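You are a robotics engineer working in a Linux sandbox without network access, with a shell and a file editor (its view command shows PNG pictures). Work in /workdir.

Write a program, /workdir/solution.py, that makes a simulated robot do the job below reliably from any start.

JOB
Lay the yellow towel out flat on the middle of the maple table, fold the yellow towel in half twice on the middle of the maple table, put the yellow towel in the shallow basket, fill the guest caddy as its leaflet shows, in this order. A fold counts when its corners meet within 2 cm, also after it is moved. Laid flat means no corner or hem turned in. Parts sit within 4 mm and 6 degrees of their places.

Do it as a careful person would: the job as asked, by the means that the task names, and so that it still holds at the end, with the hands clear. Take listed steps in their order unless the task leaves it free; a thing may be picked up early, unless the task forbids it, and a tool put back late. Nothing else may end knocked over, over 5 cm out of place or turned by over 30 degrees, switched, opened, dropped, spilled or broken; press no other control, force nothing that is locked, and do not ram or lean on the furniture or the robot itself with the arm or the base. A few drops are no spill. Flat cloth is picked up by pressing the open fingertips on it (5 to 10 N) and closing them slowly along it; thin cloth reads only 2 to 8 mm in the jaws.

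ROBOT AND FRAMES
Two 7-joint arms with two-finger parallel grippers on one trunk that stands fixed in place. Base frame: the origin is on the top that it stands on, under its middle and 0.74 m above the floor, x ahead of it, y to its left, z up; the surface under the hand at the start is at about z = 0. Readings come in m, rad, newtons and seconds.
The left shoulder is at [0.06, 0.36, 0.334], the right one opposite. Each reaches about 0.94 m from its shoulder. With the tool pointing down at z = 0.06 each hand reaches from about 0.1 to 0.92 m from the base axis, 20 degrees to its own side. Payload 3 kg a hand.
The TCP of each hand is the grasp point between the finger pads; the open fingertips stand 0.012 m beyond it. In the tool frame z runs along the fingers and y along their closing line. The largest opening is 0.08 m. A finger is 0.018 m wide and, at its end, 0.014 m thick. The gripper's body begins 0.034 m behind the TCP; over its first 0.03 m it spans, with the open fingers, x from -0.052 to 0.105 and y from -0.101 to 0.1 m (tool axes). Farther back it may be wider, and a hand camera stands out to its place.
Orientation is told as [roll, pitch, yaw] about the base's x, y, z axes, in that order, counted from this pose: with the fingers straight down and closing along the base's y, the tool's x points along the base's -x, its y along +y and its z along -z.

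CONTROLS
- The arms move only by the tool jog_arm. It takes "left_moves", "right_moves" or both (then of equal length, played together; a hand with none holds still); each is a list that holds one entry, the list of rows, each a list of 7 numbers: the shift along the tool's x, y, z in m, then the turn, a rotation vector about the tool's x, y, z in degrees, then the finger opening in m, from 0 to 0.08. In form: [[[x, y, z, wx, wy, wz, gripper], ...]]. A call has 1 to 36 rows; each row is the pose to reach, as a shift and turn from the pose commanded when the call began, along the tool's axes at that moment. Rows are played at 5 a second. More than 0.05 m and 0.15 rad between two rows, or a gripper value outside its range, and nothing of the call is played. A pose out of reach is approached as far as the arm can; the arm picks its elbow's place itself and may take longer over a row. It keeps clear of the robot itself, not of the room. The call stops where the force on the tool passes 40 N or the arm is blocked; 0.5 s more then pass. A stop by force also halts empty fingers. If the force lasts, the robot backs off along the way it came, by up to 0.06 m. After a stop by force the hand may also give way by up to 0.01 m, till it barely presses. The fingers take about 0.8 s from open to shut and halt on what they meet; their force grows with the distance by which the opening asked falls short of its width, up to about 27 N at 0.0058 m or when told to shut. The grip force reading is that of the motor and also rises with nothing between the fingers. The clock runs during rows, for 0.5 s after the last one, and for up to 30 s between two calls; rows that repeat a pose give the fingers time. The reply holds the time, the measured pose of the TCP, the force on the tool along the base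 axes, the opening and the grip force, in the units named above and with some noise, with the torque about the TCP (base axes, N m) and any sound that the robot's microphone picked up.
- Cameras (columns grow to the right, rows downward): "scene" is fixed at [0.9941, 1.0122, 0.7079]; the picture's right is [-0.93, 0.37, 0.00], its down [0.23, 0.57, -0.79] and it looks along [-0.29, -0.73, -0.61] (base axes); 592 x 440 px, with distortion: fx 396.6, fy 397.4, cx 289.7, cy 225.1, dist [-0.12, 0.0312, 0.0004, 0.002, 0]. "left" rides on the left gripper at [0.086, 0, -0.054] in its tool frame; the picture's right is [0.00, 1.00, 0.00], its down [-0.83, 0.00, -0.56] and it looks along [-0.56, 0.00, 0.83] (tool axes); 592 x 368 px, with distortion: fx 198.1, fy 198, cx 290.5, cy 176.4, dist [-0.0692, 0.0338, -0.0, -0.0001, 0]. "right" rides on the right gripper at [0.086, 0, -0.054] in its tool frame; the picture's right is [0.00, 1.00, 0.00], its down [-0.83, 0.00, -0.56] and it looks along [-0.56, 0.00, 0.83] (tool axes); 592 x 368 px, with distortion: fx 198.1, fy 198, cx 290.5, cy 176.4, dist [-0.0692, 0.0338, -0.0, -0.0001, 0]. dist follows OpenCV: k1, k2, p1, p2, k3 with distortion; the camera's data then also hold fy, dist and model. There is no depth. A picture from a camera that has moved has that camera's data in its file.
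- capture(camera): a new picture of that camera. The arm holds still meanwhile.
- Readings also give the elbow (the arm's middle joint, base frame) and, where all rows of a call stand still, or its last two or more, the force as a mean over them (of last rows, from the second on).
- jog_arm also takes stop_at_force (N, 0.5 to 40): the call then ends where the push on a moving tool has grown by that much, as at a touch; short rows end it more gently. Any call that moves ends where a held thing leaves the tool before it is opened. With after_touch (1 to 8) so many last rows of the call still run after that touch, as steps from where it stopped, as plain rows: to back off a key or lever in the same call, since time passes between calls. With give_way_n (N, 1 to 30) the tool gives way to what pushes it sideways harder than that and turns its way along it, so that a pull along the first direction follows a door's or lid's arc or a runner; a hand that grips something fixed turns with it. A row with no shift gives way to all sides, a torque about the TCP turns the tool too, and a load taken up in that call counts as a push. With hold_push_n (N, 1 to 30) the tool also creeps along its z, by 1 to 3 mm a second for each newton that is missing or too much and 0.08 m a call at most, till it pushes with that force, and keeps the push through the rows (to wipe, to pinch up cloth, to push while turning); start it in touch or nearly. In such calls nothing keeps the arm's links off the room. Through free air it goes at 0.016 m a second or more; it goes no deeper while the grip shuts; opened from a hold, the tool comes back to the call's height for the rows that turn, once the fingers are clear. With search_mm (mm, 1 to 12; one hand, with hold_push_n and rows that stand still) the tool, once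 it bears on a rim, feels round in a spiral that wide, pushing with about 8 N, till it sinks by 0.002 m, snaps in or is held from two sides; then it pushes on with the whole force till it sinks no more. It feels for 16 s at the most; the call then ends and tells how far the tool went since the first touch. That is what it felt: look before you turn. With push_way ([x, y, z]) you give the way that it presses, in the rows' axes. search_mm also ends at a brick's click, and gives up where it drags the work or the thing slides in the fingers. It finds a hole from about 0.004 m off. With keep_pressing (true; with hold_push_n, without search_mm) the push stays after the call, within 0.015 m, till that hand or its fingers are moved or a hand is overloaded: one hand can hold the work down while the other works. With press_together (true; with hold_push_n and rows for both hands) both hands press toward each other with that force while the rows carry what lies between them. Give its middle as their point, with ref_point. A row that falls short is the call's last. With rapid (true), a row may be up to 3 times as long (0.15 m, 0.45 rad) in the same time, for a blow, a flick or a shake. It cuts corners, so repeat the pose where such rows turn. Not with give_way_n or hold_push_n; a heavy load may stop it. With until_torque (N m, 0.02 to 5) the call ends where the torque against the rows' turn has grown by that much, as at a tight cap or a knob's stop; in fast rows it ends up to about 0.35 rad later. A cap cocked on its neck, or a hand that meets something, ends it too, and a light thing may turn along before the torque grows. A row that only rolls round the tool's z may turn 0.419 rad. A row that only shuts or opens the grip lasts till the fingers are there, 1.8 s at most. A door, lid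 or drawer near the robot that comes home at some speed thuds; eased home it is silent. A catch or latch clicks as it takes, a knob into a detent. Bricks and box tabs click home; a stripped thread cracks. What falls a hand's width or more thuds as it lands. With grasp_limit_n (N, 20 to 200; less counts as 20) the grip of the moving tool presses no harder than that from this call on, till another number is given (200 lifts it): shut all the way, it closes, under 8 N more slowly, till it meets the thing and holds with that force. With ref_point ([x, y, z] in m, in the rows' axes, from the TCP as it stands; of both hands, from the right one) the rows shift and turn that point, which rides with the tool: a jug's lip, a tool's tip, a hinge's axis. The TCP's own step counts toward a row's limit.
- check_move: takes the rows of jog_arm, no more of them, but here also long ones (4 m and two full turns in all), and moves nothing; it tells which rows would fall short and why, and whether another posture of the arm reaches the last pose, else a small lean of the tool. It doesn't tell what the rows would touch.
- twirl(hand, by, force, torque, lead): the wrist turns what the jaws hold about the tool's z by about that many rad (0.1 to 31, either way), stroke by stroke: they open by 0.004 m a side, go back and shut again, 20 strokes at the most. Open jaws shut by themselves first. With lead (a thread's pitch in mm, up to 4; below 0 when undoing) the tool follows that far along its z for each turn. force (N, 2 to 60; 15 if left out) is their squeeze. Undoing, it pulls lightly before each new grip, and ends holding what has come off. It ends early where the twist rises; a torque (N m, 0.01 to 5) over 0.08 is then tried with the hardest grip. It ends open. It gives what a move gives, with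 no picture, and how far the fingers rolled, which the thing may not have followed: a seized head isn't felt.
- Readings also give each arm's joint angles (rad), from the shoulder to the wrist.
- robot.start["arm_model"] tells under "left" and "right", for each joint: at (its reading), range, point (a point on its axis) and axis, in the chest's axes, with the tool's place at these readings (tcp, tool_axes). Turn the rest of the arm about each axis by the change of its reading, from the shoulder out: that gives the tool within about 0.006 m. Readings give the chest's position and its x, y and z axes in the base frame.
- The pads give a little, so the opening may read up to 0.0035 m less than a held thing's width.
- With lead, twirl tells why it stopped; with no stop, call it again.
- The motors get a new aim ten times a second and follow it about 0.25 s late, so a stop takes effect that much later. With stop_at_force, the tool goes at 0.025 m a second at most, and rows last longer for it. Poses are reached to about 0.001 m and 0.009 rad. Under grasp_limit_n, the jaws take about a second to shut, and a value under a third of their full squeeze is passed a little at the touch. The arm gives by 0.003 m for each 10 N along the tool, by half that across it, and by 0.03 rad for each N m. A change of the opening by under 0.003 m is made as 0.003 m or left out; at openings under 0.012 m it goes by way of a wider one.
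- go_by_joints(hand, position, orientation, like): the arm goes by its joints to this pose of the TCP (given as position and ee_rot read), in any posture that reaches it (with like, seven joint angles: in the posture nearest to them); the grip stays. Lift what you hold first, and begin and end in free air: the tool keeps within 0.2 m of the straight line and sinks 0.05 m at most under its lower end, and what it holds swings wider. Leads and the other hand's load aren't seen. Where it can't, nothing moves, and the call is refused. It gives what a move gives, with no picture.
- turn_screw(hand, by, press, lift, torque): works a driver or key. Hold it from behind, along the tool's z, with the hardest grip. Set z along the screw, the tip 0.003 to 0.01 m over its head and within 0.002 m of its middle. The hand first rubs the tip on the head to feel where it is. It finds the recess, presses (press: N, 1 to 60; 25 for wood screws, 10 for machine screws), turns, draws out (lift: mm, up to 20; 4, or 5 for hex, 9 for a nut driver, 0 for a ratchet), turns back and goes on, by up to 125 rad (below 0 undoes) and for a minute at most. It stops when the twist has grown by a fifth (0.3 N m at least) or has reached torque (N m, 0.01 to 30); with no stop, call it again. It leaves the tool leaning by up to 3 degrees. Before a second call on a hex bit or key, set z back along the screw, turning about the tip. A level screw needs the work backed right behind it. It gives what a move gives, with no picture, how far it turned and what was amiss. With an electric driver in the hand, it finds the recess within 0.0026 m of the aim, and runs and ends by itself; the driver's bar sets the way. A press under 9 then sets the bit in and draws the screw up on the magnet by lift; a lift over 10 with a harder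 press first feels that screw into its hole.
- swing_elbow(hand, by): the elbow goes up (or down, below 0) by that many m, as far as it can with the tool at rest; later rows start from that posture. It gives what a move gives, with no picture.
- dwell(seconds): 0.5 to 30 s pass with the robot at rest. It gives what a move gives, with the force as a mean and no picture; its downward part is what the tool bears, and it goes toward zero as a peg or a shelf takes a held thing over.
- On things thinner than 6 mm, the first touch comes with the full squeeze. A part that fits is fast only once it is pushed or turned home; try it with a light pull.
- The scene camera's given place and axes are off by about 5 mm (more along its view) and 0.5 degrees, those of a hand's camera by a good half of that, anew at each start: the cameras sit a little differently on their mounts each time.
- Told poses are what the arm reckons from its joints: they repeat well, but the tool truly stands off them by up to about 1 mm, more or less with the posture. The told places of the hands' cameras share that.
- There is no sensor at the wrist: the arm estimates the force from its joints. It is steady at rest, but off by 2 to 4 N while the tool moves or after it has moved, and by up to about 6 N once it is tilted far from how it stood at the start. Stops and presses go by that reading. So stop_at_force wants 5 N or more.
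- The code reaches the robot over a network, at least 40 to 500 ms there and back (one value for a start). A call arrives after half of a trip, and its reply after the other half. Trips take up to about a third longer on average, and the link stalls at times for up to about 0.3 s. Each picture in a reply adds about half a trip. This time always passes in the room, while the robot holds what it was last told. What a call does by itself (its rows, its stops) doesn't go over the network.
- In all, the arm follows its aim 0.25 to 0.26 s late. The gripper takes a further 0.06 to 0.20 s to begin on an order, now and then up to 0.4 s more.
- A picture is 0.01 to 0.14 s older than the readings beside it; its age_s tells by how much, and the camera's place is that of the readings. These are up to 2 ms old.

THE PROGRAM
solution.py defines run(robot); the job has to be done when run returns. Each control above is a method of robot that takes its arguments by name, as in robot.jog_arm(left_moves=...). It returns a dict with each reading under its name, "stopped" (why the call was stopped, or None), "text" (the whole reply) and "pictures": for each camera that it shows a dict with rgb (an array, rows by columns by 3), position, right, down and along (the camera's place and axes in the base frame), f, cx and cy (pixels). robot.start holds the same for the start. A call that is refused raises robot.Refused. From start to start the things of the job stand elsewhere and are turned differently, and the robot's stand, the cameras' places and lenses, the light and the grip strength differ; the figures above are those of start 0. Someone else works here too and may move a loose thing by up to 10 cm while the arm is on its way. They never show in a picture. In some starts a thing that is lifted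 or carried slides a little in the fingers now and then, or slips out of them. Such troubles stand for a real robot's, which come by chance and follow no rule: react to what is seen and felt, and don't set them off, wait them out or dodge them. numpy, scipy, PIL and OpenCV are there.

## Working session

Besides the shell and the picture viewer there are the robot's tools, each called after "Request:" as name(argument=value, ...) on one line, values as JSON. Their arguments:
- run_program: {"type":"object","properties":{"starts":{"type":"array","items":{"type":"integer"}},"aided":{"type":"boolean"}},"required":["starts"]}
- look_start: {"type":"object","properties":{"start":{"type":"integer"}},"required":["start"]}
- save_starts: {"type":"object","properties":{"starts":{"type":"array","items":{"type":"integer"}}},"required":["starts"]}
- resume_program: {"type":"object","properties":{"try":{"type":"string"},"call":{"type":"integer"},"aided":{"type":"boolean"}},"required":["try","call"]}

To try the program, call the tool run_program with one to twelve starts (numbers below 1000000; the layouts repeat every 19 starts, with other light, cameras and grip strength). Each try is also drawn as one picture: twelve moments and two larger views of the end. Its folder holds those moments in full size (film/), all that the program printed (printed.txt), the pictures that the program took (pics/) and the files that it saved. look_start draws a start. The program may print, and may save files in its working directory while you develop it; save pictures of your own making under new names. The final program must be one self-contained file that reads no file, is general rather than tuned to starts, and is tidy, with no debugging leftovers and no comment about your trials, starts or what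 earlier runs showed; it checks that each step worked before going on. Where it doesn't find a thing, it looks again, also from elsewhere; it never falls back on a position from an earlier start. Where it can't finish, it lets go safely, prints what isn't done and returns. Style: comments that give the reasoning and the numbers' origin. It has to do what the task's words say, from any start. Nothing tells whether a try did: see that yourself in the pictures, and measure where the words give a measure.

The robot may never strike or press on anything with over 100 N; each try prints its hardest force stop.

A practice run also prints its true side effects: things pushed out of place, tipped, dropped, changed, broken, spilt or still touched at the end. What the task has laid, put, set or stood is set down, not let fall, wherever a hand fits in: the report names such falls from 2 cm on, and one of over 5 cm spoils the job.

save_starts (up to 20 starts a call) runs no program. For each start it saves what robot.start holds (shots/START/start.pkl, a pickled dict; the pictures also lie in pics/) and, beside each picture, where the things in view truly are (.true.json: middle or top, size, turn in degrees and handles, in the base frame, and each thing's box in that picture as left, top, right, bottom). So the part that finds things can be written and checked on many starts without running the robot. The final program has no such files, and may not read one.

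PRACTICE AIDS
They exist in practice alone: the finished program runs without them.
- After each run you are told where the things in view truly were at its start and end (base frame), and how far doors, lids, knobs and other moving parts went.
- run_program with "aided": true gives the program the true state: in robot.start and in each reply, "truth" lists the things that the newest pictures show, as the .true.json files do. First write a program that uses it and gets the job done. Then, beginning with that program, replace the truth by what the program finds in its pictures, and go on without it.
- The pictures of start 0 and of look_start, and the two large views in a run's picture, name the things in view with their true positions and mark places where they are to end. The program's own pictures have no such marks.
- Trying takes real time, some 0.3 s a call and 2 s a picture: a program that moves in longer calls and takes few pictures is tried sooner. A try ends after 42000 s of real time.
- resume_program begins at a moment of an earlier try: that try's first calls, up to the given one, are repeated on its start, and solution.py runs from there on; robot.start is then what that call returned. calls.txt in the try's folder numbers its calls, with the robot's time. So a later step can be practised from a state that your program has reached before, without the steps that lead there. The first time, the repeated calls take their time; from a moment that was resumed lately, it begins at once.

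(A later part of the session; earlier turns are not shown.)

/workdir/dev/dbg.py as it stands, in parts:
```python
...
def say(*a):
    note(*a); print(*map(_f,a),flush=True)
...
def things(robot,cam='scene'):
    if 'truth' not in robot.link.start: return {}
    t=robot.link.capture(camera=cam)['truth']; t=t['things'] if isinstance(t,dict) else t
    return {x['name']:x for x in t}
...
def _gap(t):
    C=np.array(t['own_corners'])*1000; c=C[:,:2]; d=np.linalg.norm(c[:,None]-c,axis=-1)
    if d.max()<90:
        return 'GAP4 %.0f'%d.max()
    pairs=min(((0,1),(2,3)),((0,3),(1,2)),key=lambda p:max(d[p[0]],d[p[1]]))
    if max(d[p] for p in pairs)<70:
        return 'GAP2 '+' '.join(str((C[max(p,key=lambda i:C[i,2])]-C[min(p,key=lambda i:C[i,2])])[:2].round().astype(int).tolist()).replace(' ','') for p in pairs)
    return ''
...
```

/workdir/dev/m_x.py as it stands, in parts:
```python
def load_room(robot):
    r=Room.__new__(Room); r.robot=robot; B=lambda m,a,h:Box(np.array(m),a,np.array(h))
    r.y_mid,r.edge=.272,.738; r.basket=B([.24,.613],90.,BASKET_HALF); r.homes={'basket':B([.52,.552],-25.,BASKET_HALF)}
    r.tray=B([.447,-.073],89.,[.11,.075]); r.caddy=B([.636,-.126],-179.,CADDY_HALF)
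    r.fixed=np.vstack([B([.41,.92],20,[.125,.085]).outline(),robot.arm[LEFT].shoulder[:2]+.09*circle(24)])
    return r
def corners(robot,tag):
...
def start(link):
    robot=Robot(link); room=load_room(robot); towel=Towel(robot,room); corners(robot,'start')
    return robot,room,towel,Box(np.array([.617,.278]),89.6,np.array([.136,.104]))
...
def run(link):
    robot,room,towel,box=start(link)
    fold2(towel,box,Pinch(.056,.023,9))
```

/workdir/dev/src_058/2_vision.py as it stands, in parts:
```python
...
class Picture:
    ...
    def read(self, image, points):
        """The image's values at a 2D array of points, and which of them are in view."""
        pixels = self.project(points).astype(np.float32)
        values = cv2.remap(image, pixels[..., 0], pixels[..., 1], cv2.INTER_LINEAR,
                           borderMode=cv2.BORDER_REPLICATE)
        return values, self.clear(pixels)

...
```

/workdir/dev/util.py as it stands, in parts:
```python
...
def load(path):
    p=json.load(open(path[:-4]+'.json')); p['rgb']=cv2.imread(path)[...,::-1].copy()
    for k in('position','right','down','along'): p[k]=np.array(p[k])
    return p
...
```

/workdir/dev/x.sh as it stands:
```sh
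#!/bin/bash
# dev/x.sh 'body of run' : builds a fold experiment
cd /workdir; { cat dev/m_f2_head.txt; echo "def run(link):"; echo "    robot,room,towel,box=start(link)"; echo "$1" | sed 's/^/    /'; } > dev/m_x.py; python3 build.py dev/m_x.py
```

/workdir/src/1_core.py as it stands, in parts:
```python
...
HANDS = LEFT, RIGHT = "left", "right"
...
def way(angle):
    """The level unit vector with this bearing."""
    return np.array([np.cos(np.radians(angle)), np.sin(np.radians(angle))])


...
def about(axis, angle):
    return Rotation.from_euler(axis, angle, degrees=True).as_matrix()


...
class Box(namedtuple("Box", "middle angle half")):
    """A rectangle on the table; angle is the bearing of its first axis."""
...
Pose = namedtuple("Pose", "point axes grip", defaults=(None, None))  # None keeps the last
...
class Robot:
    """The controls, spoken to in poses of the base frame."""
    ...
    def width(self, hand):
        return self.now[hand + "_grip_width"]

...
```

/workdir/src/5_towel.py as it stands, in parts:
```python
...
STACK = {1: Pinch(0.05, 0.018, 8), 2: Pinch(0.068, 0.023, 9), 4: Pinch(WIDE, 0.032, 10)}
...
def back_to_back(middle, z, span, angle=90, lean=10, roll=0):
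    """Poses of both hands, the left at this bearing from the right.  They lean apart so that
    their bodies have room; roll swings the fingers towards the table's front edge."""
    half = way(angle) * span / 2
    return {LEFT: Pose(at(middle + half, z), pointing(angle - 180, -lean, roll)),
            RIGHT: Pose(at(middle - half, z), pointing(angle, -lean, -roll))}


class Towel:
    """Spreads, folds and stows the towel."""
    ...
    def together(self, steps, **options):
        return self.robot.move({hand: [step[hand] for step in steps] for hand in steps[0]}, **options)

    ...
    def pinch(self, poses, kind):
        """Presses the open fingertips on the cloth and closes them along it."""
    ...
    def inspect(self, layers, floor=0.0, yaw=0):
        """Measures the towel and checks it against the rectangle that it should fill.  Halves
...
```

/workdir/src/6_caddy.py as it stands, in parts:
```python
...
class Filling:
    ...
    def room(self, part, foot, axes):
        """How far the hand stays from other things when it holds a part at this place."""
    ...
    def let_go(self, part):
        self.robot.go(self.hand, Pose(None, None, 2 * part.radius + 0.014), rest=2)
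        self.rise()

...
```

```bash
cd /workdir; python3 dev/t24.py 058 | cut -c1-110 | head -70; grep -h -A7 "^check 4" runs/058_start415/log.txt | cut -c1-200 | tail -22; grep -n "" runs/058_start415/calls.txt | sed -n 130,215p | cut -d: -f2 | tr '\n' ';' | sed 's/jog_arm/j/g;s/capture/c/g'
```

```text
399 2 [-1,1] [2,2] [-2  0] f7
399   4   out  22  29 -29 -114  along  17  51 -51 -82  gap 195 [  8 -14] f26
399 2 [1,2] [7,3] [-1  0] f6
399   4   out -14  -2   2  -4  along   5   1  -1   9  gap 18 [1 3] f8
399     B out -13  -1   1  -4  along  13  -2   2  15  gap 19 [-2  4] f11
400 2 [1,2] [0,2] [ 1 -3] f5
400   4   out -113   0   0 -10  along  -3   0   0   5  gap 113 [-2 -2] f15
400     B out -22  -9   9 -66  along   1   6  -6 -234  gap 247 [13 50] f47
400 2 [0,-5] [1,-3] [-2 -1] f6
400   4   out -17  -1   1   2  along   4  -1   1   6  gap 19 [2 2] f9
400     B out -12  -1   1  -1  along  11  -4   4  17  gap 20 [1 6] f5
401 2 [0,0] [7,18] [10 -4] f20
401 2 [-2,-2] [3,1] [2 0] f5
401   4   out  47  42 -42  17  along   7 -12  12  31  gap 89 [2 6] f23
401 2 [-18,-11] [3,-9] [ 1 -3] f11
401   4   out  50  38 -38  44  along  16  -7   7  11  gap 88 [-9 -3] f9
401     B out  58  34 -34  53  along 119 112 -112 116  gap 249 [22 50] f54
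402 2 [-2,4] [1,3] [2 2] f6
402   4   out -20  -1   1   1  along   5   0   0   2  gap 22 [-1  2] f6
402     B out -14  -1   1   0  along   2  -1   1   3  gap 15 [1 3] f10
403 2 [2,-4] [3,-2] [-2  1] f5
403   4   out -15  -3   3   1  along   6   0   0   7  gap 20 [2 3] f7
403     B out -11  -4   4  -1  along  19  -5   5  20  gap 25 [0 4] f9
404 2 [2,-2] [1,-2] [ 2 -3] f9
404   4   out -18   0   0   2  along   5   0   0   5  gap 20 [2 2] f7
404     B out -10  -1   1   0  along  12   2  -2  13  gap 17 [1 4] f7
405 2 [0,4] [2,2] [ 0 -1] f5
405   4   out -13   0   0  -8  along   5  -1   1  10  gap 14 [0 4] f8
405     B out  -9   0   0 -10  along  17  -5   5  21  gap 28 [-3  3] f11
406 2 [0,4] [3,4] [ 1 -2] f6
406   4   out 109  -2   2 109  along -144  -1   1 -135  gap 181 [ 8 57] f69
406 2 [3,-1] [10,3] [-1 -2] f8
406   4   out -10  -4   4   2  along  -1   1  -1   7  gap 14 [3 2] f8
406     B out -10  -3   3  -2  along  -6   1  -1  14  gap 21 [0 5] f9
408 2 [2,2] [-2,-1] [-1  0] f7
408   4   out -20   0   0  -1  along   4   0   0   1  gap 20 [-2  2] f7
408     B out -21  -1   1  -1  along -18  -7   7   8  gap 33 [-20   4] f20
408 2 [1,2] [-1,3] [0 0] f6
408   4   out -19   0   0  -1  along   4  -1   1   3  gap 19 [1 2] f8
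408     B out -13  -1   1  -1  along  12  -1   1   9  gap 18 [-2  5] f10
412 2 [-1,0] [3,1] [-1  1] f8
412   4   out -19   0   0   0  along   4  -1   1   6  gap 19 [-1  2] f8
412     B out -14  -1   1   2  along  14   1  -1  11  gap 21 [-2  4] f8
414 2 [2,1] [-2,2] [0 0] f8
414   4   out -12  -2   2   1  along   2  -1   1   6  gap 14 [2 4] f10
414     B out  -9  -1   1  -3  along  -2  -5   5   8  gap 14 [-5  0] f6
415 2 [1,1] [3,2] [ 0 -1] f5
415   4   out -18   0   0   1  along   5   0   0   2  gap 19 [-1  1] f7
415     B out -12  -3   3   3  along  -2   3  -3  -2  gap 16 [0 3] f6
table 12 mean out -16  -1   1   0 along   4   0   0   5 sd out   3   1   1   3 along   2   1   1   3
basket 12 mean out -12  -1   1  -1 along   6  -2   2  12 sd out   3   1   1   3 along  11   3   3   6
a,s,b,d   4   0   0   0 T  17  19  21  19  20  13  14  20  19  19  14  19 B  17  17  15  22  14  24  21  36  1
a,s,b,d   4   2   0   0 T  15  16  19  17  17  14  13  18  17  17  13  16 B  16  18  14  23  13  27  23  36  1
a,s,b,d   5   0   7   0 T  12  15  19  12  18  16   9  20  18  18  10  17 B  16  17  13  20  10  27  20  33  1
a,s,b,d   6   5   4  10 T  14  11  15  13  14  16  14  16  14  14   8  13 B  14  12  10  17  15  23  17  27  1
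[6, 5, 2, 4] T  14  11  15  12  14  15  11  16  14  14   9  13 B  14  15  10  19  14  26  23  34   9  13  14  
[6, 5, 4, 6] T  14  11  15  10  14  17  11  16  14  14   8  13 B  15  14  10  17  14  26  21  31   9  13  13  
[7, 4, 4, 6] T  12  12  16  11  15  16  12  17  15  15   9  14 B  13  12  11  15  12  24  19  32  10  13  11  
[8, 4, 4, 6] T  12  13  16  11  15  16  13  17  15  15  10  14 B  12  12  11  15  11  23  19  33   9  12  12  
[7, 4, 4, 4] T  12  12  16  11  15  16  12  17  15  15   9  14 B  14  14  11  17  12  25  21  33   8  12  13  
basket now (array([0.241, 0.613]), np.float64(90.0)) (array([0.52 , 0.552]), np.float64(-25.0)) 260.8
Trouble: a finger landed on the basket. 
basket merit 1.21 [0.216,0.613] 90
basket now (array([0.216, 0.613]), np.float64(90.0)) (array([0.52 , 0.552]), np.float64(-25.0)) 275.7
slide grip 0.011 [1.6,-0.7,2.5]
basket merit 1.48 [0.511,0.555] -23
--
check 4 [-0.148,-0.068] 6.813 [0.583,0.244] 89.61
basket merit 1.41 [0.513,0.554] -23
 pinched m0 [613.0,292.9,25.7,18.2,-0.7]
pinch t=319/1982  [[639,312,2],[655,308,3],[657,308,8],[655,317,15]] 0.21 GAP4 18
down t=329/2178  [[495,623,10],[499,631,16],[511,632,19],[501,636,28]] 0.21 GAP4 18
look t=336/2255 a0.27 209x145@503,556,150 f7 [[444,654,11],[444,665,16],[452,667,19],[451,668,25]] 0.27 GAP4 16
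look t=341/2274 a0.27 211x145@505,561,151 f6 [[444,654,11],[444,665,16],[452,667,19],[451,668,25]] 0.27 GAP4 16
check 4 [0.3,3.0] 6.49 [0.504,0.559] 150.5
basket merit 1.44 [0.513,0.554] -23
caddy merit 2.53
caddy merit 2.25
calibrated right [0.636,-0.123] -179.1 0.9705 [2.2,-1.0,-3.4,-4.4,1.1,6.0]
tray merit 0.72
shampoo merit 0.97 share 0.99 foot 0.0039
body wash merit 0.97 share 0.97 foot 0.0041
130 256.0 s j;131 256.0 s c;132 256.1 s c;133 257.9 s j;134 260.8 s j;135 260.9 s c;136 264.7 s j;137 266.1 s j;138 267.6 s j;139 269.0 s j;140 270.4 s j;141 271.6 s j;142 272.7 s j;143 274.2 s j;144 275.7 s j;145 275.8 s c;146 277.6 s j;147 280.6 s j;148 281.9 s j;149 283.8 s j;150 285.5 s j;151 289.5 s j;152 291.0 s j;153 292.2 s j;154 294.1 s j;155 294.1 s c;156 297.5 s j;157 297.6 s c;158 297.7 s c;159 299.9 s j;160 301.8 s j;161 301.8 s c;162 301.9 s c;163 306.6 s go_by_joints;164 307.3 s j;165 307.3 s c;166 310.2 s go_by_joints;167 311.4 s j;168 312.7 s j;169 314.2 s j;170 318.9 s j;171 318.9 s c;172 321.1 s j;173 323.9 s j;174 326.8 s j;175 329.3 s j;176 329.4 s c;177 332.8 s j;178 333.9 s j;179 336.4 s j;180 336.4 s c;181 336.5 s c;182 339.6 s j;183 341.3 s j;184 341.4 s c;185 341.5 s c;186 343.3 s j;187 345.1 s j;188 345.1 s c;189 347.4 s j;190 347.5 s c;191 350.5 s j;192 352.0 s j;193 352.1 s c;194 353.3 s j;195 353.3 s c;196 354.7 s j;197 355.8 s j;198 355.9 s c;199 357.3 s j;200 358.2 s j;201 358.3 s c;202 361.9 s j;203 363.6 s j;204 363.7 s c;205 365.5 s j;206 365.5 s c;207 367.7 s j;208 369.3 s j;209 369.3 s c;210 371.1 s j;211 372.5 s j;212 372.6 s c;213 374.3 s j;214 374.4 s c;215 376.2 s j;
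```

```bash
cd /workdir; python3 - <<'E'
import re
s=open('dev/m_f2_head.txt').read()
s=s.replace("release=None,pinch=None):","release=None,pinch=None,out=(.025,35)):")
s=s.replace("+[back_to_back([edge,y],high,span,roll=25)],rest=3)","+[back_to_back([edge+out[0],y],high,span,roll=out[1])],rest=3)")
s=s.replace("path=path or ((0,high-.09,25),(-.045,.04,20),(-.1,.032,15),(-.218,.032,10))","path=path or ((out[0],high-.08,out[1]),(-.04,.045,30),(-.1,.04,30),(-.218,.038,30))")
open('dev/m_f2_head.txt','w').write(s)
E
dev/x.sh 'fold2(towel,box,Pinch(.056,.023,9))'
```

```text
UNDEFINED _ORD in corners
1676 lines
```

Request:
resume_program(try="058_start415", call=112, aided=true)

```text
start 415: the program ran to its end; ended at 254 s after 20 calls; force stops 0; side effects: towel basket was pushed out of place; picture: runs/061_start415/film.png
truly, at the start (base frame, m): yellow towel middle [0.537, 0.279, 0.022], its own corners [[0.521, 0.218, 0.003], [0.447, 0.337, 0.004], [0.51, 0.342, 0.041], [0.593, 0.185, 0.003]], 29% lying open; middle of the maple table top [0.46, 0.28, 0.0], turned 90.0 degrees; towel basket top [0.525, 0.553, 0.008], turned 65.0 degrees; bamboo guest caddy middle [0.637, -0.123, 0.008], turned -179.0 degrees; mini shampoo middle [0.408, 0.008, 0.043], turned 90.0 degrees; mini lotion middle [0.408, -0.148, 0.043], turned 90.0 degrees; mini body wash middle [0.408, -0.042, 0.043], turned 90.0 degrees; votive candle middle [0.408, -0.095, 0.025], turned 90.0 degrees; round guest dish middle [0.478, -0.006, 0.015], turned 90.0 degrees; guest cup middle [0.478, -0.136, 0.039], turned 90.0 degrees; round guest soap middle [0.48, -0.073, 0.015], turned 90.0 degrees; gray toiletry tray middle [0.445, -0.07, 0.007], turned 90.0 degrees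; shallow basket middle [0.525, 0.553, 0.023], turned 65.0 degrees; guest caddy leaflet middle [0.205, 0.037, 0.133], turned 93.0 degrees; red t-shirt middle [0.347, -0.361, 0.036], its own corners (two of the hem, then the upper outer ends) [[0.426, -0.357, 0.005], [0.354, -0.365, 0.005], [0.298, -0.263, 0.005], [0.402, -0.438, 0.005]], the middle of its top edge [0.263, -0.338, 0.009], 20% lying open; small wash tub middle [0.35, -0.352, 0.023], turned 90.0 degrees
truly, at the end (base frame, m): yellow towel middle [0.592, 0.247, 0.012], its own corners [[0.642, 0.348, 0.003], [0.658, 0.343, 0.003], [0.66, 0.345, 0.009], [0.66, 0.346, 0.016]], 27% lying open; middle of the maple table top [0.46, 0.28, 0.0], turned 90.0 degrees; towel basket top [0.219, 0.615, 0.008], turned 179.0 degrees; bamboo guest caddy middle [0.637, -0.123, 0.008], turned -179.0 degrees; mini shampoo middle [0.408, 0.008, 0.043], turned 90.0 degrees; mini lotion middle [0.408, -0.148, 0.043], turned 90.0 degrees; mini body wash middle [0.408, -0.042, 0.043], turned 90.0 degrees; votive candle middle [0.408, -0.095, 0.025], turned 90.0 degrees; round guest dish middle [0.478, -0.006, 0.015], turned 90.0 degrees; guest cup middle [0.478, -0.136, 0.039], turned 90.0 degrees; round guest soap middle [0.48, -0.073, 0.015], turned 90.0 degrees; gray toiletry tray middle [0.445, -0.07, 0.007], turned 90.0 degrees; red t-shirt middle [0.347, -0.361, 0.036], its own corners (two of the hem, then the upper outer ends) [[0.426, -0.357, 0.005], [0.354, -0.365, 0.005], [0.298, -0.263, 0.005], [0.402, -0.438, 0.005]], the middle of its top edge [0.263, -0.338, 0.009], 20% lying open; small wash tub middle [0.35, -0.352, 0.023], turned 90.0 degrees; guest caddy leaflet middle [0.205, 0.037, 0.133], turned 93.0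 degrees
start x 721 720 716 719 | y 415 414 138 140 | z 12 6 3 9 | gap 277 w 45.7 46.3
pinch x 726 723 720 721 | y 394 395 160 161 | z 12 5 3 9 | gap 235 w 8.4 8.6
hang x -21 -6 6 13 | y 2 2 -2 2 | z 33 25 27 41 | gap 34 w 7.2 7.1
laid x -17 -1 1 1 | y 4 -1 1 2 | z 3 3 9 16 | gap 18 w 7.2 7.1
free x -17 -1 1 1 | y 4 -1 1 2 | z 3 3 9 16 | gap 18 w 46.2 46.1
```

```bash
cd /workdir; python3 - <<'E'
import cv2
a=cv2.imread('runs/061_start415/pics/'+sorted(__import__('os').listdir('runs/061_start415/pics'))[-1])
cv2.imwrite('v/a.png',cv2.resize(a[::-1,::-1][125:240,150:430],None,fx=3,fy=3,interpolation=cv2.INTER_CUBIC))
E
```

```text
(no output)
```

View /workdir/v/a.png

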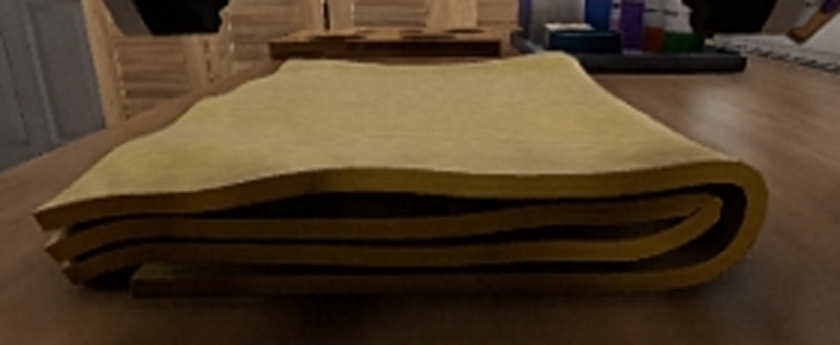

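```bash
cd /workdir; python3 - <<'E'
s=open('dev/m_f2_head.txt').read()
s=s.replace("""    self.together([back_to_back([edge+x,y],z,span,roll=roll) for x,z,roll in path],step=.025)
    corners(robot,'laid')
""","""    for seg in (path if isinstance(path,list) else [path]):
        self.together([back_to_back([edge+x,y],z,span,roll=roll) for x,z,roll in seg],step=.025)
        corners(robot,'laid')
""")
s=s.replace("""say('%s x %s | y %s | z %s | gap %.0f w %.1f %.1f'%(tag,I(D[:,0]),I(D[:,1]),I(C[:,2]),d,robot.width(LEFT)*1e3,robot.width(RIGHT)*1e3))""",
"""say('%s x %s | y %s | z %s | gap %.0f w %.1f %.1f at %s'%(tag,I(D[:,0]),I(D[:,1]),I(C[:,2]),d,robot.width(LEFT)*1e3,robot.width(RIGHT)*1e3,I(C[1:3].mean(0)[:2])))""")
s=s.replace("corners(robot,'pinch')","").replace("    corners(robot,'hang')\n","")
open('dev/m_f2_head.txt','w').write(s)
E
cat > dev/sv.py <<'E'
import cv2,glob,sys
out=[]
for r in sys.argv[1:]:
    f=sorted(glob.glob('/workdir/runs/%s_*/pics/*_left.png'%r),key=lambda p:int(p.split('/')[-1].split('_')[0]))[-1]
    out.append(cv2.resize(cv2.imread(f)[::-1,::-1][135:230,140:440],None,fx=2,fy=2,interpolation=cv2.INTER_CUBIC))
cv2.imwrite('/workdir/v/a.png',cv2.vconcat(out))
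E
dev/x.sh 'fold2(towel,box,Pinch(.056,.023,9),path=[((.025,.09,38),(-.04,.095,55),(-.165,.095,55)),((-.19,.065,40),(-.205,.036,25))])'
```

```text
UNDEFINED _ORD in corners
1676 lines
```

Request:
resume_program(try="058_start415", call=112, aided=true)

```text
start 415: the program ran to its end; ended at 255 s after 20 calls; force stops 0; side effects: towel basket was pushed out of place; picture: runs/062_start415/film.png
truly, at the start (base frame, m): yellow towel middle [0.537, 0.279, 0.022], its own corners [[0.521, 0.218, 0.003], [0.447, 0.337, 0.004], [0.51, 0.342, 0.041], [0.593, 0.185, 0.003]], 29% lying open; middle of the maple table top [0.46, 0.28, 0.0], turned 90.0 degrees; towel basket top [0.525, 0.553, 0.008], turned 65.0 degrees; bamboo guest caddy middle [0.637, -0.123, 0.008], turned -179.0 degrees; mini shampoo middle [0.408, 0.008, 0.043], turned 90.0 degrees; mini lotion middle [0.408, -0.148, 0.043], turned 90.0 degrees; mini body wash middle [0.408, -0.042, 0.043], turned 90.0 degrees; votive candle middle [0.408, -0.095, 0.025], turned 90.0 degrees; round guest dish middle [0.478, -0.006, 0.015], turned 90.0 degrees; guest cup middle [0.478, -0.136, 0.039], turned 90.0 degrees; round guest soap middle [0.48, -0.073, 0.015], turned 90.0 degrees; gray toiletry tray middle [0.445, -0.07, 0.007], turned 90.0 degrees; shallow basket middle [0.525, 0.553, 0.023], turned 65.0 degrees; guest caddy leaflet middle [0.205, 0.037, 0.133], turned 93.0 degrees; red t-shirt middle [0.347, -0.361, 0.036], its own corners (two of the hem, then the upper outer ends) [[0.426, -0.357, 0.005], [0.354, -0.365, 0.005], [0.298, -0.263, 0.005], [0.402, -0.438, 0.005]], the middle of its top edge [0.263, -0.338, 0.009], 20% lying open; small wash tub middle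 [0.35, -0.352, 0.023], turned 90.0 degrees
truly, at the end (base frame, m): yellow towel middle [0.598, 0.245, 0.011], its own corners [[0.655, 0.344, 0.003], [0.669, 0.341, 0.005], [0.67, 0.339, 0.011], [0.661, 0.344, 0.019]], 28% lying open; middle of the maple table top [0.46, 0.28, 0.0], turned 90.0 degrees; towel basket top [0.219, 0.615, 0.008], turned 179.0 degrees; bamboo guest caddy middle [0.637, -0.123, 0.008], turned -179.0 degrees; mini shampoo middle [0.408, 0.008, 0.043], turned 90.0 degrees; mini lotion middle [0.408, -0.148, 0.043], turned 90.0 degrees; mini body wash middle [0.408, -0.042, 0.043], turned 90.0 degrees; votive candle middle [0.408, -0.095, 0.025], turned 90.0 degrees; round guest dish middle [0.478, -0.006, 0.015], turned 90.0 degrees; guest cup middle [0.478, -0.136, 0.039], turned 90.0 degrees; round guest soap middle [0.48, -0.073, 0.015], turned 90.0 degrees; gray toiletry tray middle [0.445, -0.07, 0.007], turned 90.0 degrees; red t-shirt middle [0.347, -0.361, 0.036], its own corners (two of the hem, then the upper outer ends) [[0.426, -0.357, 0.005], [0.354, -0.365, 0.005], [0.298, -0.263, 0.005], [0.402, -0.438, 0.005]], the middle of its top edge [0.263, -0.338, 0.009], 20% lying open; small wash tub middle [0.35, -0.352, 0.023], turned 90.0 degrees; guest caddy leaflet middle [0.192, 0.035, 0.133], turned 94.0 degrees
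start x 721 720 716 719 | y 415 414 138 140 | z 12 6 3 9 | gap 277 w 45.7 46.3 at 718 276
laid x -14 -1 1 -7 | y 4 2 -2 4 | z 3 5 11 19 | gap 16 w 7.0 7.0 at 678 342
laid x -14 0 0 -8 | y 4 1 -1 4 | z 3 5 11 20 | gap 16 w 6.6 6.6 at 668 340
free x -14 0 0 -8 | y 4 1 -1 4 | z 3 5 11 19 | gap 16 w 45.6 45.6 at 670 340
```

```bash
cd /workdir; python3 - <<'E'
import json,glob
f=glob.glob('shots/0/pics/*scene.true.json') or glob.glob('shots/*/pics/*scene.true.json') or glob.glob('shots/*/*scene.true.json')
t=json.load(open(f[0])); t=t['things'] if isinstance(t,dict) else t
print(f[0])
for x in t:
    if 'middle' in x['name'] or 'leaflet' in x['name'] or 'towel' in x['name']: print(x)
E
python3 dev/sv.py 061 062
```

```text
shots/0/pics/000_scene.true.json
{'name': 'yellow towel', 'centre': [0.537, 0.179, 0.022], 'corners': [[0.505, 0.301, 0.01], [0.46, 0.123, 0.025], [0.605, 0.088, 0.01], [0.629, 0.239, 0.005]], 'top_z': 0.071, 'own_corners': [[0.521, 0.118, 0.003], [0.447, 0.237, 0.004], [0.51, 0.242, 0.041], [0.593, 0.085, 0.003]], 'lies_open': 0.29, 'box': [292, 191, 364, 242]}
{'name': 'middle of the maple table', 'top': [0.46, 0.18, 0.0], 'size': [1.0, 0.56], 'yaw': 90.0}
{'name': 'towel basket', 'top': [0.507, 0.483, 0.008], 'size': [0.2, 0.27], 'yaw': 110.0}
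```

View /workdir/runs/062_start415/film/11_255s.png

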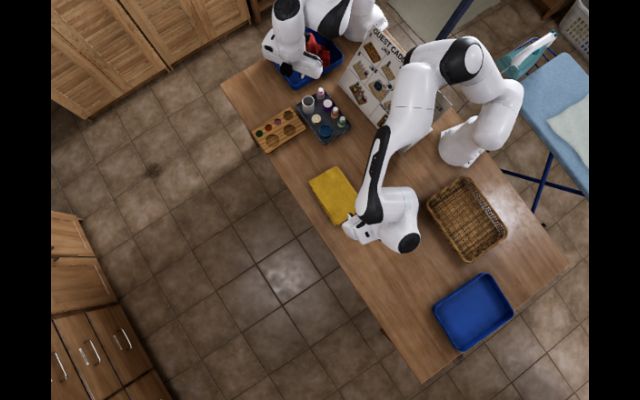

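```bash
cd /workdir; dev/x.sh 'fold2(towel,box,Pinch(.056,.023,9),path=[((.025,.108,40),(-.05,.11,40),(-.1,.11,40)),((-.14,.085,40),(-.17,.055,35),(-.18,.036,25))])'
```

```text
UNDEFINED _ORD in corners
1676 lines
```

Request:
resume_program(try="058_start415", call=112, aided=true)

```text
start 415: the program crashed; ended at 245 s after 12 calls; force stops 0; side effects: towel basket was pushed out of place; fingertip towel is still touched; picture: runs/063_start415/film.png
truly, at the start (base frame, m): yellow towel middle [0.537, 0.279, 0.022], its own corners [[0.521, 0.218, 0.003], [0.447, 0.337, 0.004], [0.51, 0.342, 0.041], [0.593, 0.185, 0.003]], 29% lying open; middle of the maple table top [0.46, 0.28, 0.0], turned 90.0 degrees; towel basket top [0.525, 0.553, 0.008], turned 65.0 degrees; bamboo guest caddy middle [0.637, -0.123, 0.008], turned -179.0 degrees; mini shampoo middle [0.408, 0.008, 0.043], turned 90.0 degrees; mini lotion middle [0.408, -0.148, 0.043], turned 90.0 degrees; mini body wash middle [0.408, -0.042, 0.043], turned 90.0 degrees; votive candle middle [0.408, -0.095, 0.025], turned 90.0 degrees; round guest dish middle [0.478, -0.006, 0.015], turned 90.0 degrees; guest cup middle [0.478, -0.136, 0.039], turned 90.0 degrees; round guest soap middle [0.48, -0.073, 0.015], turned 90.0 degrees; gray toiletry tray middle [0.445, -0.07, 0.007], turned 90.0 degrees; shallow basket middle [0.525, 0.553, 0.023], turned 65.0 degrees; guest caddy leaflet middle [0.205, 0.037, 0.133], turned 93.0 degrees; red t-shirt middle [0.347, -0.361, 0.036], its own corners (two of the hem, then the upper outer ends) [[0.426, -0.357, 0.005], [0.354, -0.365, 0.005], [0.298, -0.263, 0.005], [0.402, -0.438, 0.005]], the middle of its top edge [0.263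, -0.338, 0.009], 20% lying open; small wash tub middle [0.35, -0.352, 0.023], turned 90.0 degrees
truly, at the end (base frame, m): yellow towel middle [0.654, 0.245, 0.036], its own corners [[0.696, 0.345, 0.003], [0.71, 0.341, 0.004], [0.711, 0.34, 0.01], [0.705, 0.347, 0.018]], 19% lying open; middle of the maple table top [0.46, 0.28, 0.0], turned 90.0 degrees; towel basket top [0.219, 0.615, 0.008], turned 179.0 degrees; bamboo guest caddy middle [0.637, -0.123, 0.008], turned -179.0 degrees; mini shampoo middle [0.408, 0.008, 0.043], turned 90.0 degrees; mini lotion middle [0.408, -0.148, 0.043], turned 90.0 degrees; mini body wash middle [0.408, -0.042, 0.043], turned 90.0 degrees; votive candle middle [0.408, -0.095, 0.025], turned 90.0 degrees; round guest dish middle [0.478, -0.006, 0.015], turned 90.0 degrees; guest cup middle [0.478, -0.136, 0.039], turned 90.0 degrees; round guest soap middle [0.48, -0.073, 0.015], turned 90.0 degrees; gray toiletry tray middle [0.445, -0.07, 0.007], turned 90.0 degrees; guest caddy leaflet middle [0.205, 0.037, 0.133], turned 93.0 degrees
start x 721 720 716 719 | y 415 414 138 140 | z 12 6 3 9 | gap 277 w 45.7 46.3 at 718 276
laid x -15 -1 1 -4 | y 4 0 0 6 | z 3 3 9 16 | gap 16 w 7.4 7.0 at 717 342
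Traceback (most recent call last):
  File "solution.py", line 1676, in run
    fold2(towel,box,Pinch(.056,.023,9),path=[((.025,.108,40),(-.05,.11,40),(-.1,.11,40)),((-.14,.085,40),(-.17,.055,35),(-.18,.036,25))])
    ~~~~~^^^^^^^^^^^^^^^^^^^^^^^^^^^^^^^^^^^^^^^^^^^^^^^^^^^^^^^^^^^^^^^^^^^^^^^^^^^^^^^^^^^^^^^^^^^^^^^^^^^^^^^^^^^^^^^^^^^^^^^^^^^^^^^^
  File "solution.py", line 1668, in fold2
    self.together([back_to_back([edge+x,y],z,span,roll=roll) for x,z,roll in seg],step=.025)
    ~~~~~~~~~~~~~^^^^^^^^^^^^^^^^^^^^^^^^^^^^^^^^^^^^^^^^^^^^^^^^^^^^^^^^^^^^^^^^^^^^^^^^^^^
  File "solution.py", line 963, in together
    return self.robot.move({hand: [step[hand] for step in steps] for hand in steps[0]}, **options)
           ~~~~~~~~~~~~~~~^^^^^^^^^^^^^^^^^^^^^^^^^^^^^^^^^^^^^^^^^^^^^^^^^^^^^^^^^^^^^^^^^^^^^^^^
  File "solution.py", line 239, in move
    return self.play({h: p[1:] + p[-1:] * rest for h, p in paths.items()}, **options)
           ~~~~~~~~~^^^^^^^^^^^^^^^^^^^^^^^^^^^^^^^^^^^^^^^^^^^^^^^^^^^^^^^^^^^^^^^^^
  File "solution.py", line 215, in play
    raise Trouble(stopped or f"a hand fell {short * 1000:.0f} mm short")
<run_path>.Trouble: a hand fell 74 mm short
```

```bash
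cd /workdir; tail -3 runs/063_start415/log.txt | cut -c1-400; ls runs/063_start415/film
```

```text
 pinched m0 [699.4,277.7,21.2,8.6,-180.3] [537.4,279.8,21.0,8.4,-0.2]
laid x -15 -1 1 -4 | y 4 0 0 6 | z 3 3 9 16 | gap 16 w 7.4 7.0 at 717 342
SHORT None [0.616,0.322,0.091,0.566,0.323,0.036] [0.606,0.156,0.084,0.566,0.155,0.036] [-0.5,0.6,0.5,2.5,0.0,-0.6,-1.8] [0.578,0.836,0.192,1.6,-1.532,0.394,0.408]
00_220s.png
01_220s.png
02_221s.png
03_221s.png
04_221s.png
05_221s.png
06_236s.png
07_236s.png
08_244s.png
09_244s.png
10_245s.png
11_245s.png
```

```bash
cd /workdir; cp runs/063_start415/film/11_*.png v/a.png
```

```text
(no output)
```

View /workdir/v/a.png

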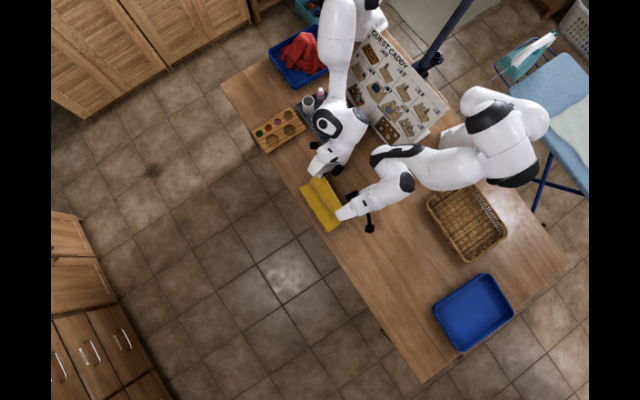

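```bash
cd /workdir; grep -n -B3 -A6 "^check 1" runs/058_start415/log.txt | grep -v merit | cut -c1-220
python3 - <<'E'
s=open('dev/m_f2_head.txt').read()
s+='''
def raw(robot,tag):
    t=things(robot,'scene').get('yellow towel'); say(tag,_gap(t),str((np.array(t['own_corners'])*1000).round().astype(int).tolist()).replace(' ',''))
    return np.array(t['own_corners'])
def fold1(self,box,skew=0.,bias=0.,kind=STACK[1],path=None):
    robot,edge=self.robot,self.room.edge+.008
    length,span=box.half[0],2*box.half[1]-.04; angle=box.angle-90; lean=10
    line=box.middle+bias*way(angle-90)
    self.pinch({h:Pose(p.point,about('z',skew)@p.axes) for h,p in back_to_back(line,kind.z,span,angle,lean).items()},kind)
    high,y,near=length+.028,self.y_fold+span/2,edge-.218
    self.together([back_to_back(line,high,span,angle,lean)],step=.03)
    self.together([back_to_back(line+t*([.6,y]-line),high,span,angle+t*(90-angle),lean) for t in np.arange(1,7)/6]+[back_to_back([edge+.01,y],high,span,roll=25)],rest=3)
    raw(robot,'hang')
    path=path or ((.01,high-.09,25),(-.045,.04,20),(-.1,.032,15),(-.218,.028,10))
    self.together([back_to_back([edge+x,y],z,span,roll=roll) for x,z,roll in path],step=.025)
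    raw(robot,'laid')
    self.let_go(HANDS); C=raw(robot,'free')
    self.box=Box(np.array([near-.02+length/2,y]),90,np.array([box.half[1],length/2]))
    box=self.inspect(2); corners(robot,'start'); return box
def start1(link):
    robot=Robot(link); room=load_room(robot); towel=Towel(robot,room)
    return robot,room,towel
'''
open('dev/m_f2_head.txt','w').write(s)
E
cat > dev/x1.sh <<'E'
#!/bin/bash
cd /workdir; { cat dev/m_f2_head.txt; echo "def run(link):"; echo "    robot,room,towel=start1(link)"; echo "$1" | sed 's/^/    /'; } > dev/m_x.py; python3 build.py dev/m_x.py
E
chmod +x dev/x1.sh; python3 - <<'E'
import pickle
s=pickle.load(open('/workdir/shots/0/start.pkl','rb')); print(s['arm_model']['left']['range'])
E
```

```text
25-look t=173/1145 a1.02 410x281@588,298,90 f10 [[720,88,5],[721,504,3],[450,498,4],[451,97,3]] 0.99 
26-look t=175/1151 a1.02 412x282@588,297,90 f10 [[720,88,5],[721,504,3],[450,498,4],[451,97,3]] 0.99 
27-look t=180/1165 a1.02 412x281@594,299,90 f10 [[720,88,5],[721,504,3],[450,498,4],[451,97,3]] 0.99 
28:check 1 [3.9,9.4] 9.534 [0.591,0.298] 90.13
29- pinched m0 [712.1,295.5,16.9,6.2,-179.7] [471.7,294.1,17.0,6.6,0.2]
30-look t=216/1384 a0.52 281x210@614,277,90 f6 [[721,415,12],[720,414,6],[716,138,3],[719,140,9]] 0.5 GAP2 [1,1] [3,2]
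31-look t=220/1394 a0.52 282x211@621,280,89 f5 [[721,415,12],[720,414,6],[716,138,3],[719,140,9]] 0.5 GAP2 [1,1] [3,2]
32-check 2 [-0.132,-0.544] 5.351 [0.617,0.278] 89.61
33- pinched m0 [700.8,276.9,21.2,8.6,-180.3] [536.3,280.4,20.7,8.6,-0.6]
34-look t=250/1685 a0.26 210x141@580,243,90 f7 [[636,348,3],[653,343,3],[654,343,9],[655,345,16]] 0.27 GAP4 19
[[-2.86234, 2.86234], [-1.72788, 1.72788], [-2.86234, 2.86234], [0.10472, 3.03687], [-2.86234, 2.86234], [-0.57596, 3.12414], [-3.64774, 2.07694]]
```

```bash
cd /workdir; dev/x1.sh 'box=fold1(towel,Box(np.array([.591,.298]),90.13,np.array([.206,.1407])),skew=-10)
fold2(towel,box,Pinch(.056,.023,9),out=(.025,30),path=[((.025,.108,30),(-.05,.11,30),(-.1,.11,30)),((-.15,.085,25),(-.19,.055,20),(-.205,.033,15))])'
```

```text
UNDEFINED _ORD in corners
1699 lines
```

Request:
resume_program(try="058_start415", call=94, aided=true)

```text
start 415: the program ran to its end; ended at 260 s after 42 calls; force stops 0; side effects: towel basket was pushed out of place; picture: runs/064_start415/film.png
truly, at the start (base frame, m): yellow towel middle [0.537, 0.279, 0.022], its own corners [[0.521, 0.218, 0.003], [0.447, 0.337, 0.004], [0.51, 0.342, 0.041], [0.593, 0.185, 0.003]], 29% lying open; middle of the maple table top [0.46, 0.28, 0.0], turned 90.0 degrees; towel basket top [0.525, 0.553, 0.008], turned 65.0 degrees; bamboo guest caddy middle [0.637, -0.123, 0.008], turned -179.0 degrees; mini shampoo middle [0.408, 0.008, 0.043], turned 90.0 degrees; mini lotion middle [0.408, -0.148, 0.043], turned 90.0 degrees; mini body wash middle [0.408, -0.042, 0.043], turned 90.0 degrees; votive candle middle [0.408, -0.095, 0.025], turned 90.0 degrees; round guest dish middle [0.478, -0.006, 0.015], turned 90.0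 degrees; guest cup middle [0.478, -0.136, 0.039], turned 90.0 degrees; round guest soap middle [0.48, -0.073, 0.015], turned 90.0 degrees; gray toiletry tray middle [0.445, -0.07, 0.007], turned 90.0 degrees; shallow basket middle [0.525, 0.553, 0.023], turned 65.0 degrees; guest caddy leaflet middle [0.205, 0.037, 0.133], turned 93.0 degrees; red t-shirt middle [0.347, -0.361, 0.036], its own corners (two of the hem, then the upper outer ends) [[0.426, -0.357, 0.005], [0.354, -0.365, 0.005], [0.298, -0.263, 0.005], [0.402, -0.438, 0.005]], the middle of its top edge [0.263, -0.338, 0.009], 20% lying open; small wash tub middle [0.35, -0.352, 0.023], turned 90.0 degrees
truly, at the end (base frame, m): yellow towel middle [0.632, 0.186, 0.009], its own corners [[0.657, 0.347, 0.003], [0.768, 0.089, -0.018], [0.778, 0.098, -0.006], [0.659, 0.346, 0.009]], 42% lying open; middle of the maple table top [0.46, 0.28, 0.0], turned 90.0 degrees; towel basket top [0.219, 0.615, 0.008], turned 179.0 degrees; bamboo guest caddy middle [0.637, -0.123, 0.008], turned -179.0 degrees; mini shampoo middle [0.408, 0.008, 0.043], turned 90.0 degrees; mini lotion middle [0.408, -0.148, 0.043], turned 90.0 degrees; mini body wash middle [0.408, -0.042, 0.043], turned 90.0 degrees; votive candle middle [0.408, -0.095, 0.025], turned 90.0 degrees; round guest dish middle [0.478, -0.006, 0.015], turned 90.0 degrees; guest cup middle [0.478, -0.136, 0.039], turned 90.0 degrees; round guest soap middle [0.48, -0.073, 0.015], turned 90.0 degrees; gray toiletry tray middle [0.445, -0.07, 0.007], turned 90.0 degrees; red t-shirt middle [0.347, -0.361, 0.036], its own corners (two of the hem, then the upper outer ends) [[0.426, -0.357, 0.005], [0.354, -0.365, 0.005], [0.298, -0.263, 0.005], [0.402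, -0.438, 0.005]], the middle of its top edge [0.263, -0.338, 0.009], 20% lying open; small wash tub middle [0.35, -0.352, 0.023], turned 90.0 degrees; guest caddy leaflet middle [0.205, 0.037, 0.133], turned 93.0 degrees
hang GAP2 [10,9] [11,6] [[782,418,32],[772,409,30],[779,136,33],[790,142,40]]
laid GAP2 [2,13] [7,14] [[721,418,10],[719,405,3],[710,129,3],[717,143,9]]
free GAP2 [2,14] [7,14] [[721,419,9],[719,405,3],[710,129,3],[717,143,9]]
start x 721 719 710 717 | y 419 405 129 143 | z 9 3 3 9 | gap 290 w 45.8 45.7 at 714 267
laid x 686 751 782 689 | y 351 101 115 351 | z 3 -103 -101 9 | gap 258 w 5.6 3.7 at 766 108
laid x 657 768 778 659 | y 347 89 98 346 | z 3 -18 -5 9 | gap 281 w 3.8 3.7 at 773 94
free x 657 768 778 659 | y 347 89 98 346 | z 3 -18 -6 9 | gap 281 w 45.6 46.6 at 773 94
```

```bash
cd /workdir; sed -i "s/(pinch or self.pinch)(back_to_back(line,kind.z,span,angle,lean),kind); */(pinch or self.pinch)(back_to_back(line,kind.z,span,angle,lean),kind); corners(robot,'pinch')/" dev/m_f2_head.txt; grep -n "pinch or" dev/m_f2_head.txt; dev/x1.sh 'box=fold1(towel,Box(np.array([.591,.298]),90.13,np.array([.206,.1407])),skew=-5)
fold2(towel,box,Pinch(.068,.023,9),inset=(.025,.025),out=(.025,30),path=[((.025,.108,30),(-.05,.11,30),(-.1,.11,30)),((-.15,.085,25),(-.19,.055,20),(-.205,.033,15))])'
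```

```text
28:    (pinch or self.pinch)(back_to_back(line,kind.z,span,angle,lean),kind); corners(robot,'pinch')
UNDEFINED _ORD in corners
1699 lines
```

Request:
resume_program(try="058_start415", call=94, aided=true)

```text
start 415: the program ran to its end; ended at 257 s after 43 calls; force stops 0; side effects: towel basket was pushed out of place; picture: runs/065_start415/film.png
truly, at the start (base frame, m): yellow towel middle [0.537, 0.279, 0.022], its own corners [[0.521, 0.218, 0.003], [0.447, 0.337, 0.004], [0.51, 0.342, 0.041], [0.593, 0.185, 0.003]], 29% lying open; middle of the maple table top [0.46, 0.28, 0.0], turned 90.0 degrees; towel basket top [0.525, 0.553, 0.008], turned 65.0 degrees; bamboo guest caddy middle [0.637, -0.123, 0.008], turned -179.0 degrees; mini shampoo middle [0.408, 0.008, 0.043], turned 90.0 degrees; mini lotion middle [0.408, -0.148, 0.043], turned 90.0 degrees; mini body wash middle [0.408, -0.042, 0.043], turned 90.0 degrees; votive candle middle [0.408, -0.095, 0.025], turned 90.0 degrees; round guest dish middle [0.478, -0.006, 0.015], turned 90.0 degrees; guest cup middle [0.478, -0.136, 0.039], turned 90.0 degrees; round guest soap middle [0.48, -0.073, 0.015], turned 90.0 degrees; gray toiletry tray middle [0.445, -0.07, 0.007], turned 90.0 degrees; shallow basket middle [0.525, 0.553, 0.023], turned 65.0 degrees; guest caddy leaflet middle [0.205, 0.037, 0.133], turned 93.0 degrees; red t-shirt middle [0.347, -0.361, 0.036], its own corners (two of the hem, then the upper outer ends) [[0.426, -0.357, 0.005], [0.354, -0.365, 0.005], [0.298, -0.263, 0.005], [0.402, -0.438, 0.005]], the middle of its top edge [0.263, -0.338, 0.009], 20% lying open; small wash tub middle [0.35, -0.352, 0.023], turned 90.0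 degrees
truly, at the end (base frame, m): yellow towel middle [0.584, 0.24, 0.012], its own corners [[0.633, 0.346, 0.003], [0.643, 0.341, 0.004], [0.661, 0.331, 0.009], [0.645, 0.343, 0.018]], 27% lying open; middle of the maple table top [0.46, 0.28, 0.0], turned 90.0 degrees; towel basket top [0.219, 0.615, 0.008], turned 179.0 degrees; bamboo guest caddy middle [0.637, -0.123, 0.008], turned -179.0 degrees; mini shampoo middle [0.408, 0.008, 0.043], turned 90.0 degrees; mini lotion middle [0.408, -0.148, 0.043], turned 90.0 degrees; mini body wash middle [0.408, -0.042, 0.043], turned 90.0 degrees; votive candle middle [0.408, -0.095, 0.025], turned 90.0 degrees; round guest dish middle [0.478, -0.006, 0.015], turned 90.0 degrees; guest cup middle [0.478, -0.136, 0.039], turned 90.0 degrees; round guest soap middle [0.48, -0.073, 0.015], turned 90.0 degrees; gray toiletry tray middle [0.445, -0.07, 0.007], turned 90.0 degrees; red t-shirt middle [0.347, -0.361, 0.036], its own corners (two of the hem, then the upper outer ends) [[0.426, -0.357, 0.005], [0.354, -0.365, 0.005], [0.298, -0.263, 0.005], [0.402, -0.438, 0.005]], the middle of its top edge [0.263, -0.338, 0.009], 20% lying open; small wash tub middle [0.35, -0.352, 0.023], turned 90.0 degrees; guest caddy leaflet middle [0.205, 0.037, 0.133], turned 93.0 degrees
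hang GAP2 [11,9] [6,6] [[788,419,32],[777,410,29],[774,137,31],[780,143,32]]
laid GAP2 [3,8] [4,9] [[719,419,11],[716,411,4],[717,135,3],[721,144,8]]
free GAP2 [3,8] [3,9] [[719,419,11],[716,411,4],[718,135,3],[721,144,8]]
start x 719 716 718 721 | y 419 411 135 144 | z 11 4 3 8 | gap 284 w 45.6 45.8 at 717 273
pinch x 724 721 718 723 | y 388 381 163 174 | z 11 4 3 8 | gap 225 w 9.7 8.9 at 720 272
laid x -22 -10 10 -4 | y 8 5 -5 7 | z 3 3 3 12 | gap 35 w 8.6 8.2 at 704 338
laid x -19 -9 9 -6 | y 9 5 -5 8 | z 3 4 9 18 | gap 31 w 8.6 8.2 at 650 337
free x -19 -9 9 -7 | y 10 5 -5 7 | z 3 4 9 18 | gap 32 w 45.6 46.1 at 652 336
```

```bash
cd /workdir; python3 dev/t24.py 059 | cut -c1-100 | head -60; grep "pinched\|check" runs/065_start415/log.txt runs/064_start415/log.txt; python3 dev/sv.py 062 065
```

```text
500 2 [25,-22] [8,20] [8 0] f17
500 2 [-18,1] [-19,4] [0 0] f8
500   4   out -11  -4   4 -15  along -29   0   0   4  gap 33 [-7  0] f14
500     B out   8   3  -3  -2  along  28  13 -13  28  gap 43 [-12   0] f18
502 2 [27,-21] [5,19] [5 0] f18
503 2 [32,-8] [-31,5] [ 3 14] f11
503   4   out   0   0   0  -5  along -29   5  -5 -30  gap 35 [-5 -6] f9
504 2 [33,-23] [6,23] [ 8 -1] f17
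505 2 [-18,17] [2,12] [ 2 -5] f14
505   4   out -13  -5   5 -17  along  -3   4  -4   3  gap 22 [1 0] f11
505     B out -12  -5   5 -13  along   8   6  -6   0  gap 23 [-7  5] f13
507 2 [-28,21] [6,20] [5 0] f15
507   4   out -10 -18  18 -19  along -20   8  -8   1  gap 38 [-9  6] f22
507 2 [4,27] [0,0] [ 8 -2] f17
508 2 [33,-30] [4,30] [10  4] f20
508 2 [-26,18] [4,15] [ 0 -4] f12
508   4   out  -3  -9   9 -19  along -23   6  -6   0  gap 29 [2 1] f12
508     B out -12  -9   9 -20  along -22   8  -8   4  gap 32 [0 4] f13
509 2 [-27,2] [26,-5] [ 2 13] f11
509   4   out  26 -40  40  38  along  40  -1   1  26  gap 83 [-6 -7] f15
509     B out -129   0   0  -2  along -69 -31  31   7  gap 163 [-26  32] f31
510 2 [-17,3] [-16,5] [0 0] f10
510   4   out -11  -2   2 -18  along -22   0   0  -3  gap 25 [-5  4] f11
510     B out -17  -1   1 -21  along -25   3  -3   3  gap 31 [5 4] f12
511 2 [-33,5] [-25,6] [ 0 11] f12
511   4   out  -5  -1   1  -7  along -30   2  -2 -28  gap 32 [-2 -7] f10
511     B out -11  -2   2 -14  along -29   4  -4 -23  gap 34 [-2 10] f9
table 5 mean out  -9  -4   4 -15 along -21   3  -3  -5 sd out   4   3   3   4 along   9   2   2  12
basket 4 mean out -13  -5   5 -17 along -17   5  -5  -4 sd out   2   3   3   4 along  15   2   2  11
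a,s,b,d  -5   0   0   0 T  33  24  29  21  28 B  26  34  28  29
a,s,b,d  -7  -4   0   0 T  28  24  25  20  26 B  32  30  27  27
a,s,b,d  -4   0   1   0 T  33  24  29  21  28 B  25  34  28  30
a,s,b,d  -9 -10  14  -7 T  27  21  19  22  23 B  27  24  28  26
[6, 5, 2, 4] T  39  26  40  32  41 B  24  39  38  42
[6, 5, 4, 6] T  38  26  40  32  42 B  24  39  38  42
[7, 4, 4, 6] T  38  25  40  32  43 B  23  40  39  43
[8, 4, 4, 6] T  39  25  41  33  44 B  24  41  40  44
[7, 4, 4, 4] T  38  25  40  32  42 B  23  40  39  43
runs/065_start415/log.txt: pinched m0 [712.9,297.3,16.9,6.1,-185.0] [471.4,298.5,17.2,6.7,-4.8]
runs/065_start415/log.txt:check 2 [1.4,3.8] 6.531 [0.618,0.279] 91.09
runs/065_start415/log.txt: pinched m0 [696.4,280.7,20.6,9.7,-179.0] [543.0,279.4,21.5,8.9,0.8]
runs/064_start415/log.txt: pinched m0 [711.8,298.4,16.6,6.2,-190.2] [472.3,298.3,17.1,6.1,-9.9]
runs/064_start415/log.txt:check 2 [5.5,2.5] 8.947 [0.617,0.279] 89.63
runs/064_start415/log.txt: pinched m0 [700.2,278.8,20.8,6.4,-180.2] [537.2,280.7,20.4,6.4,-0.6]
```

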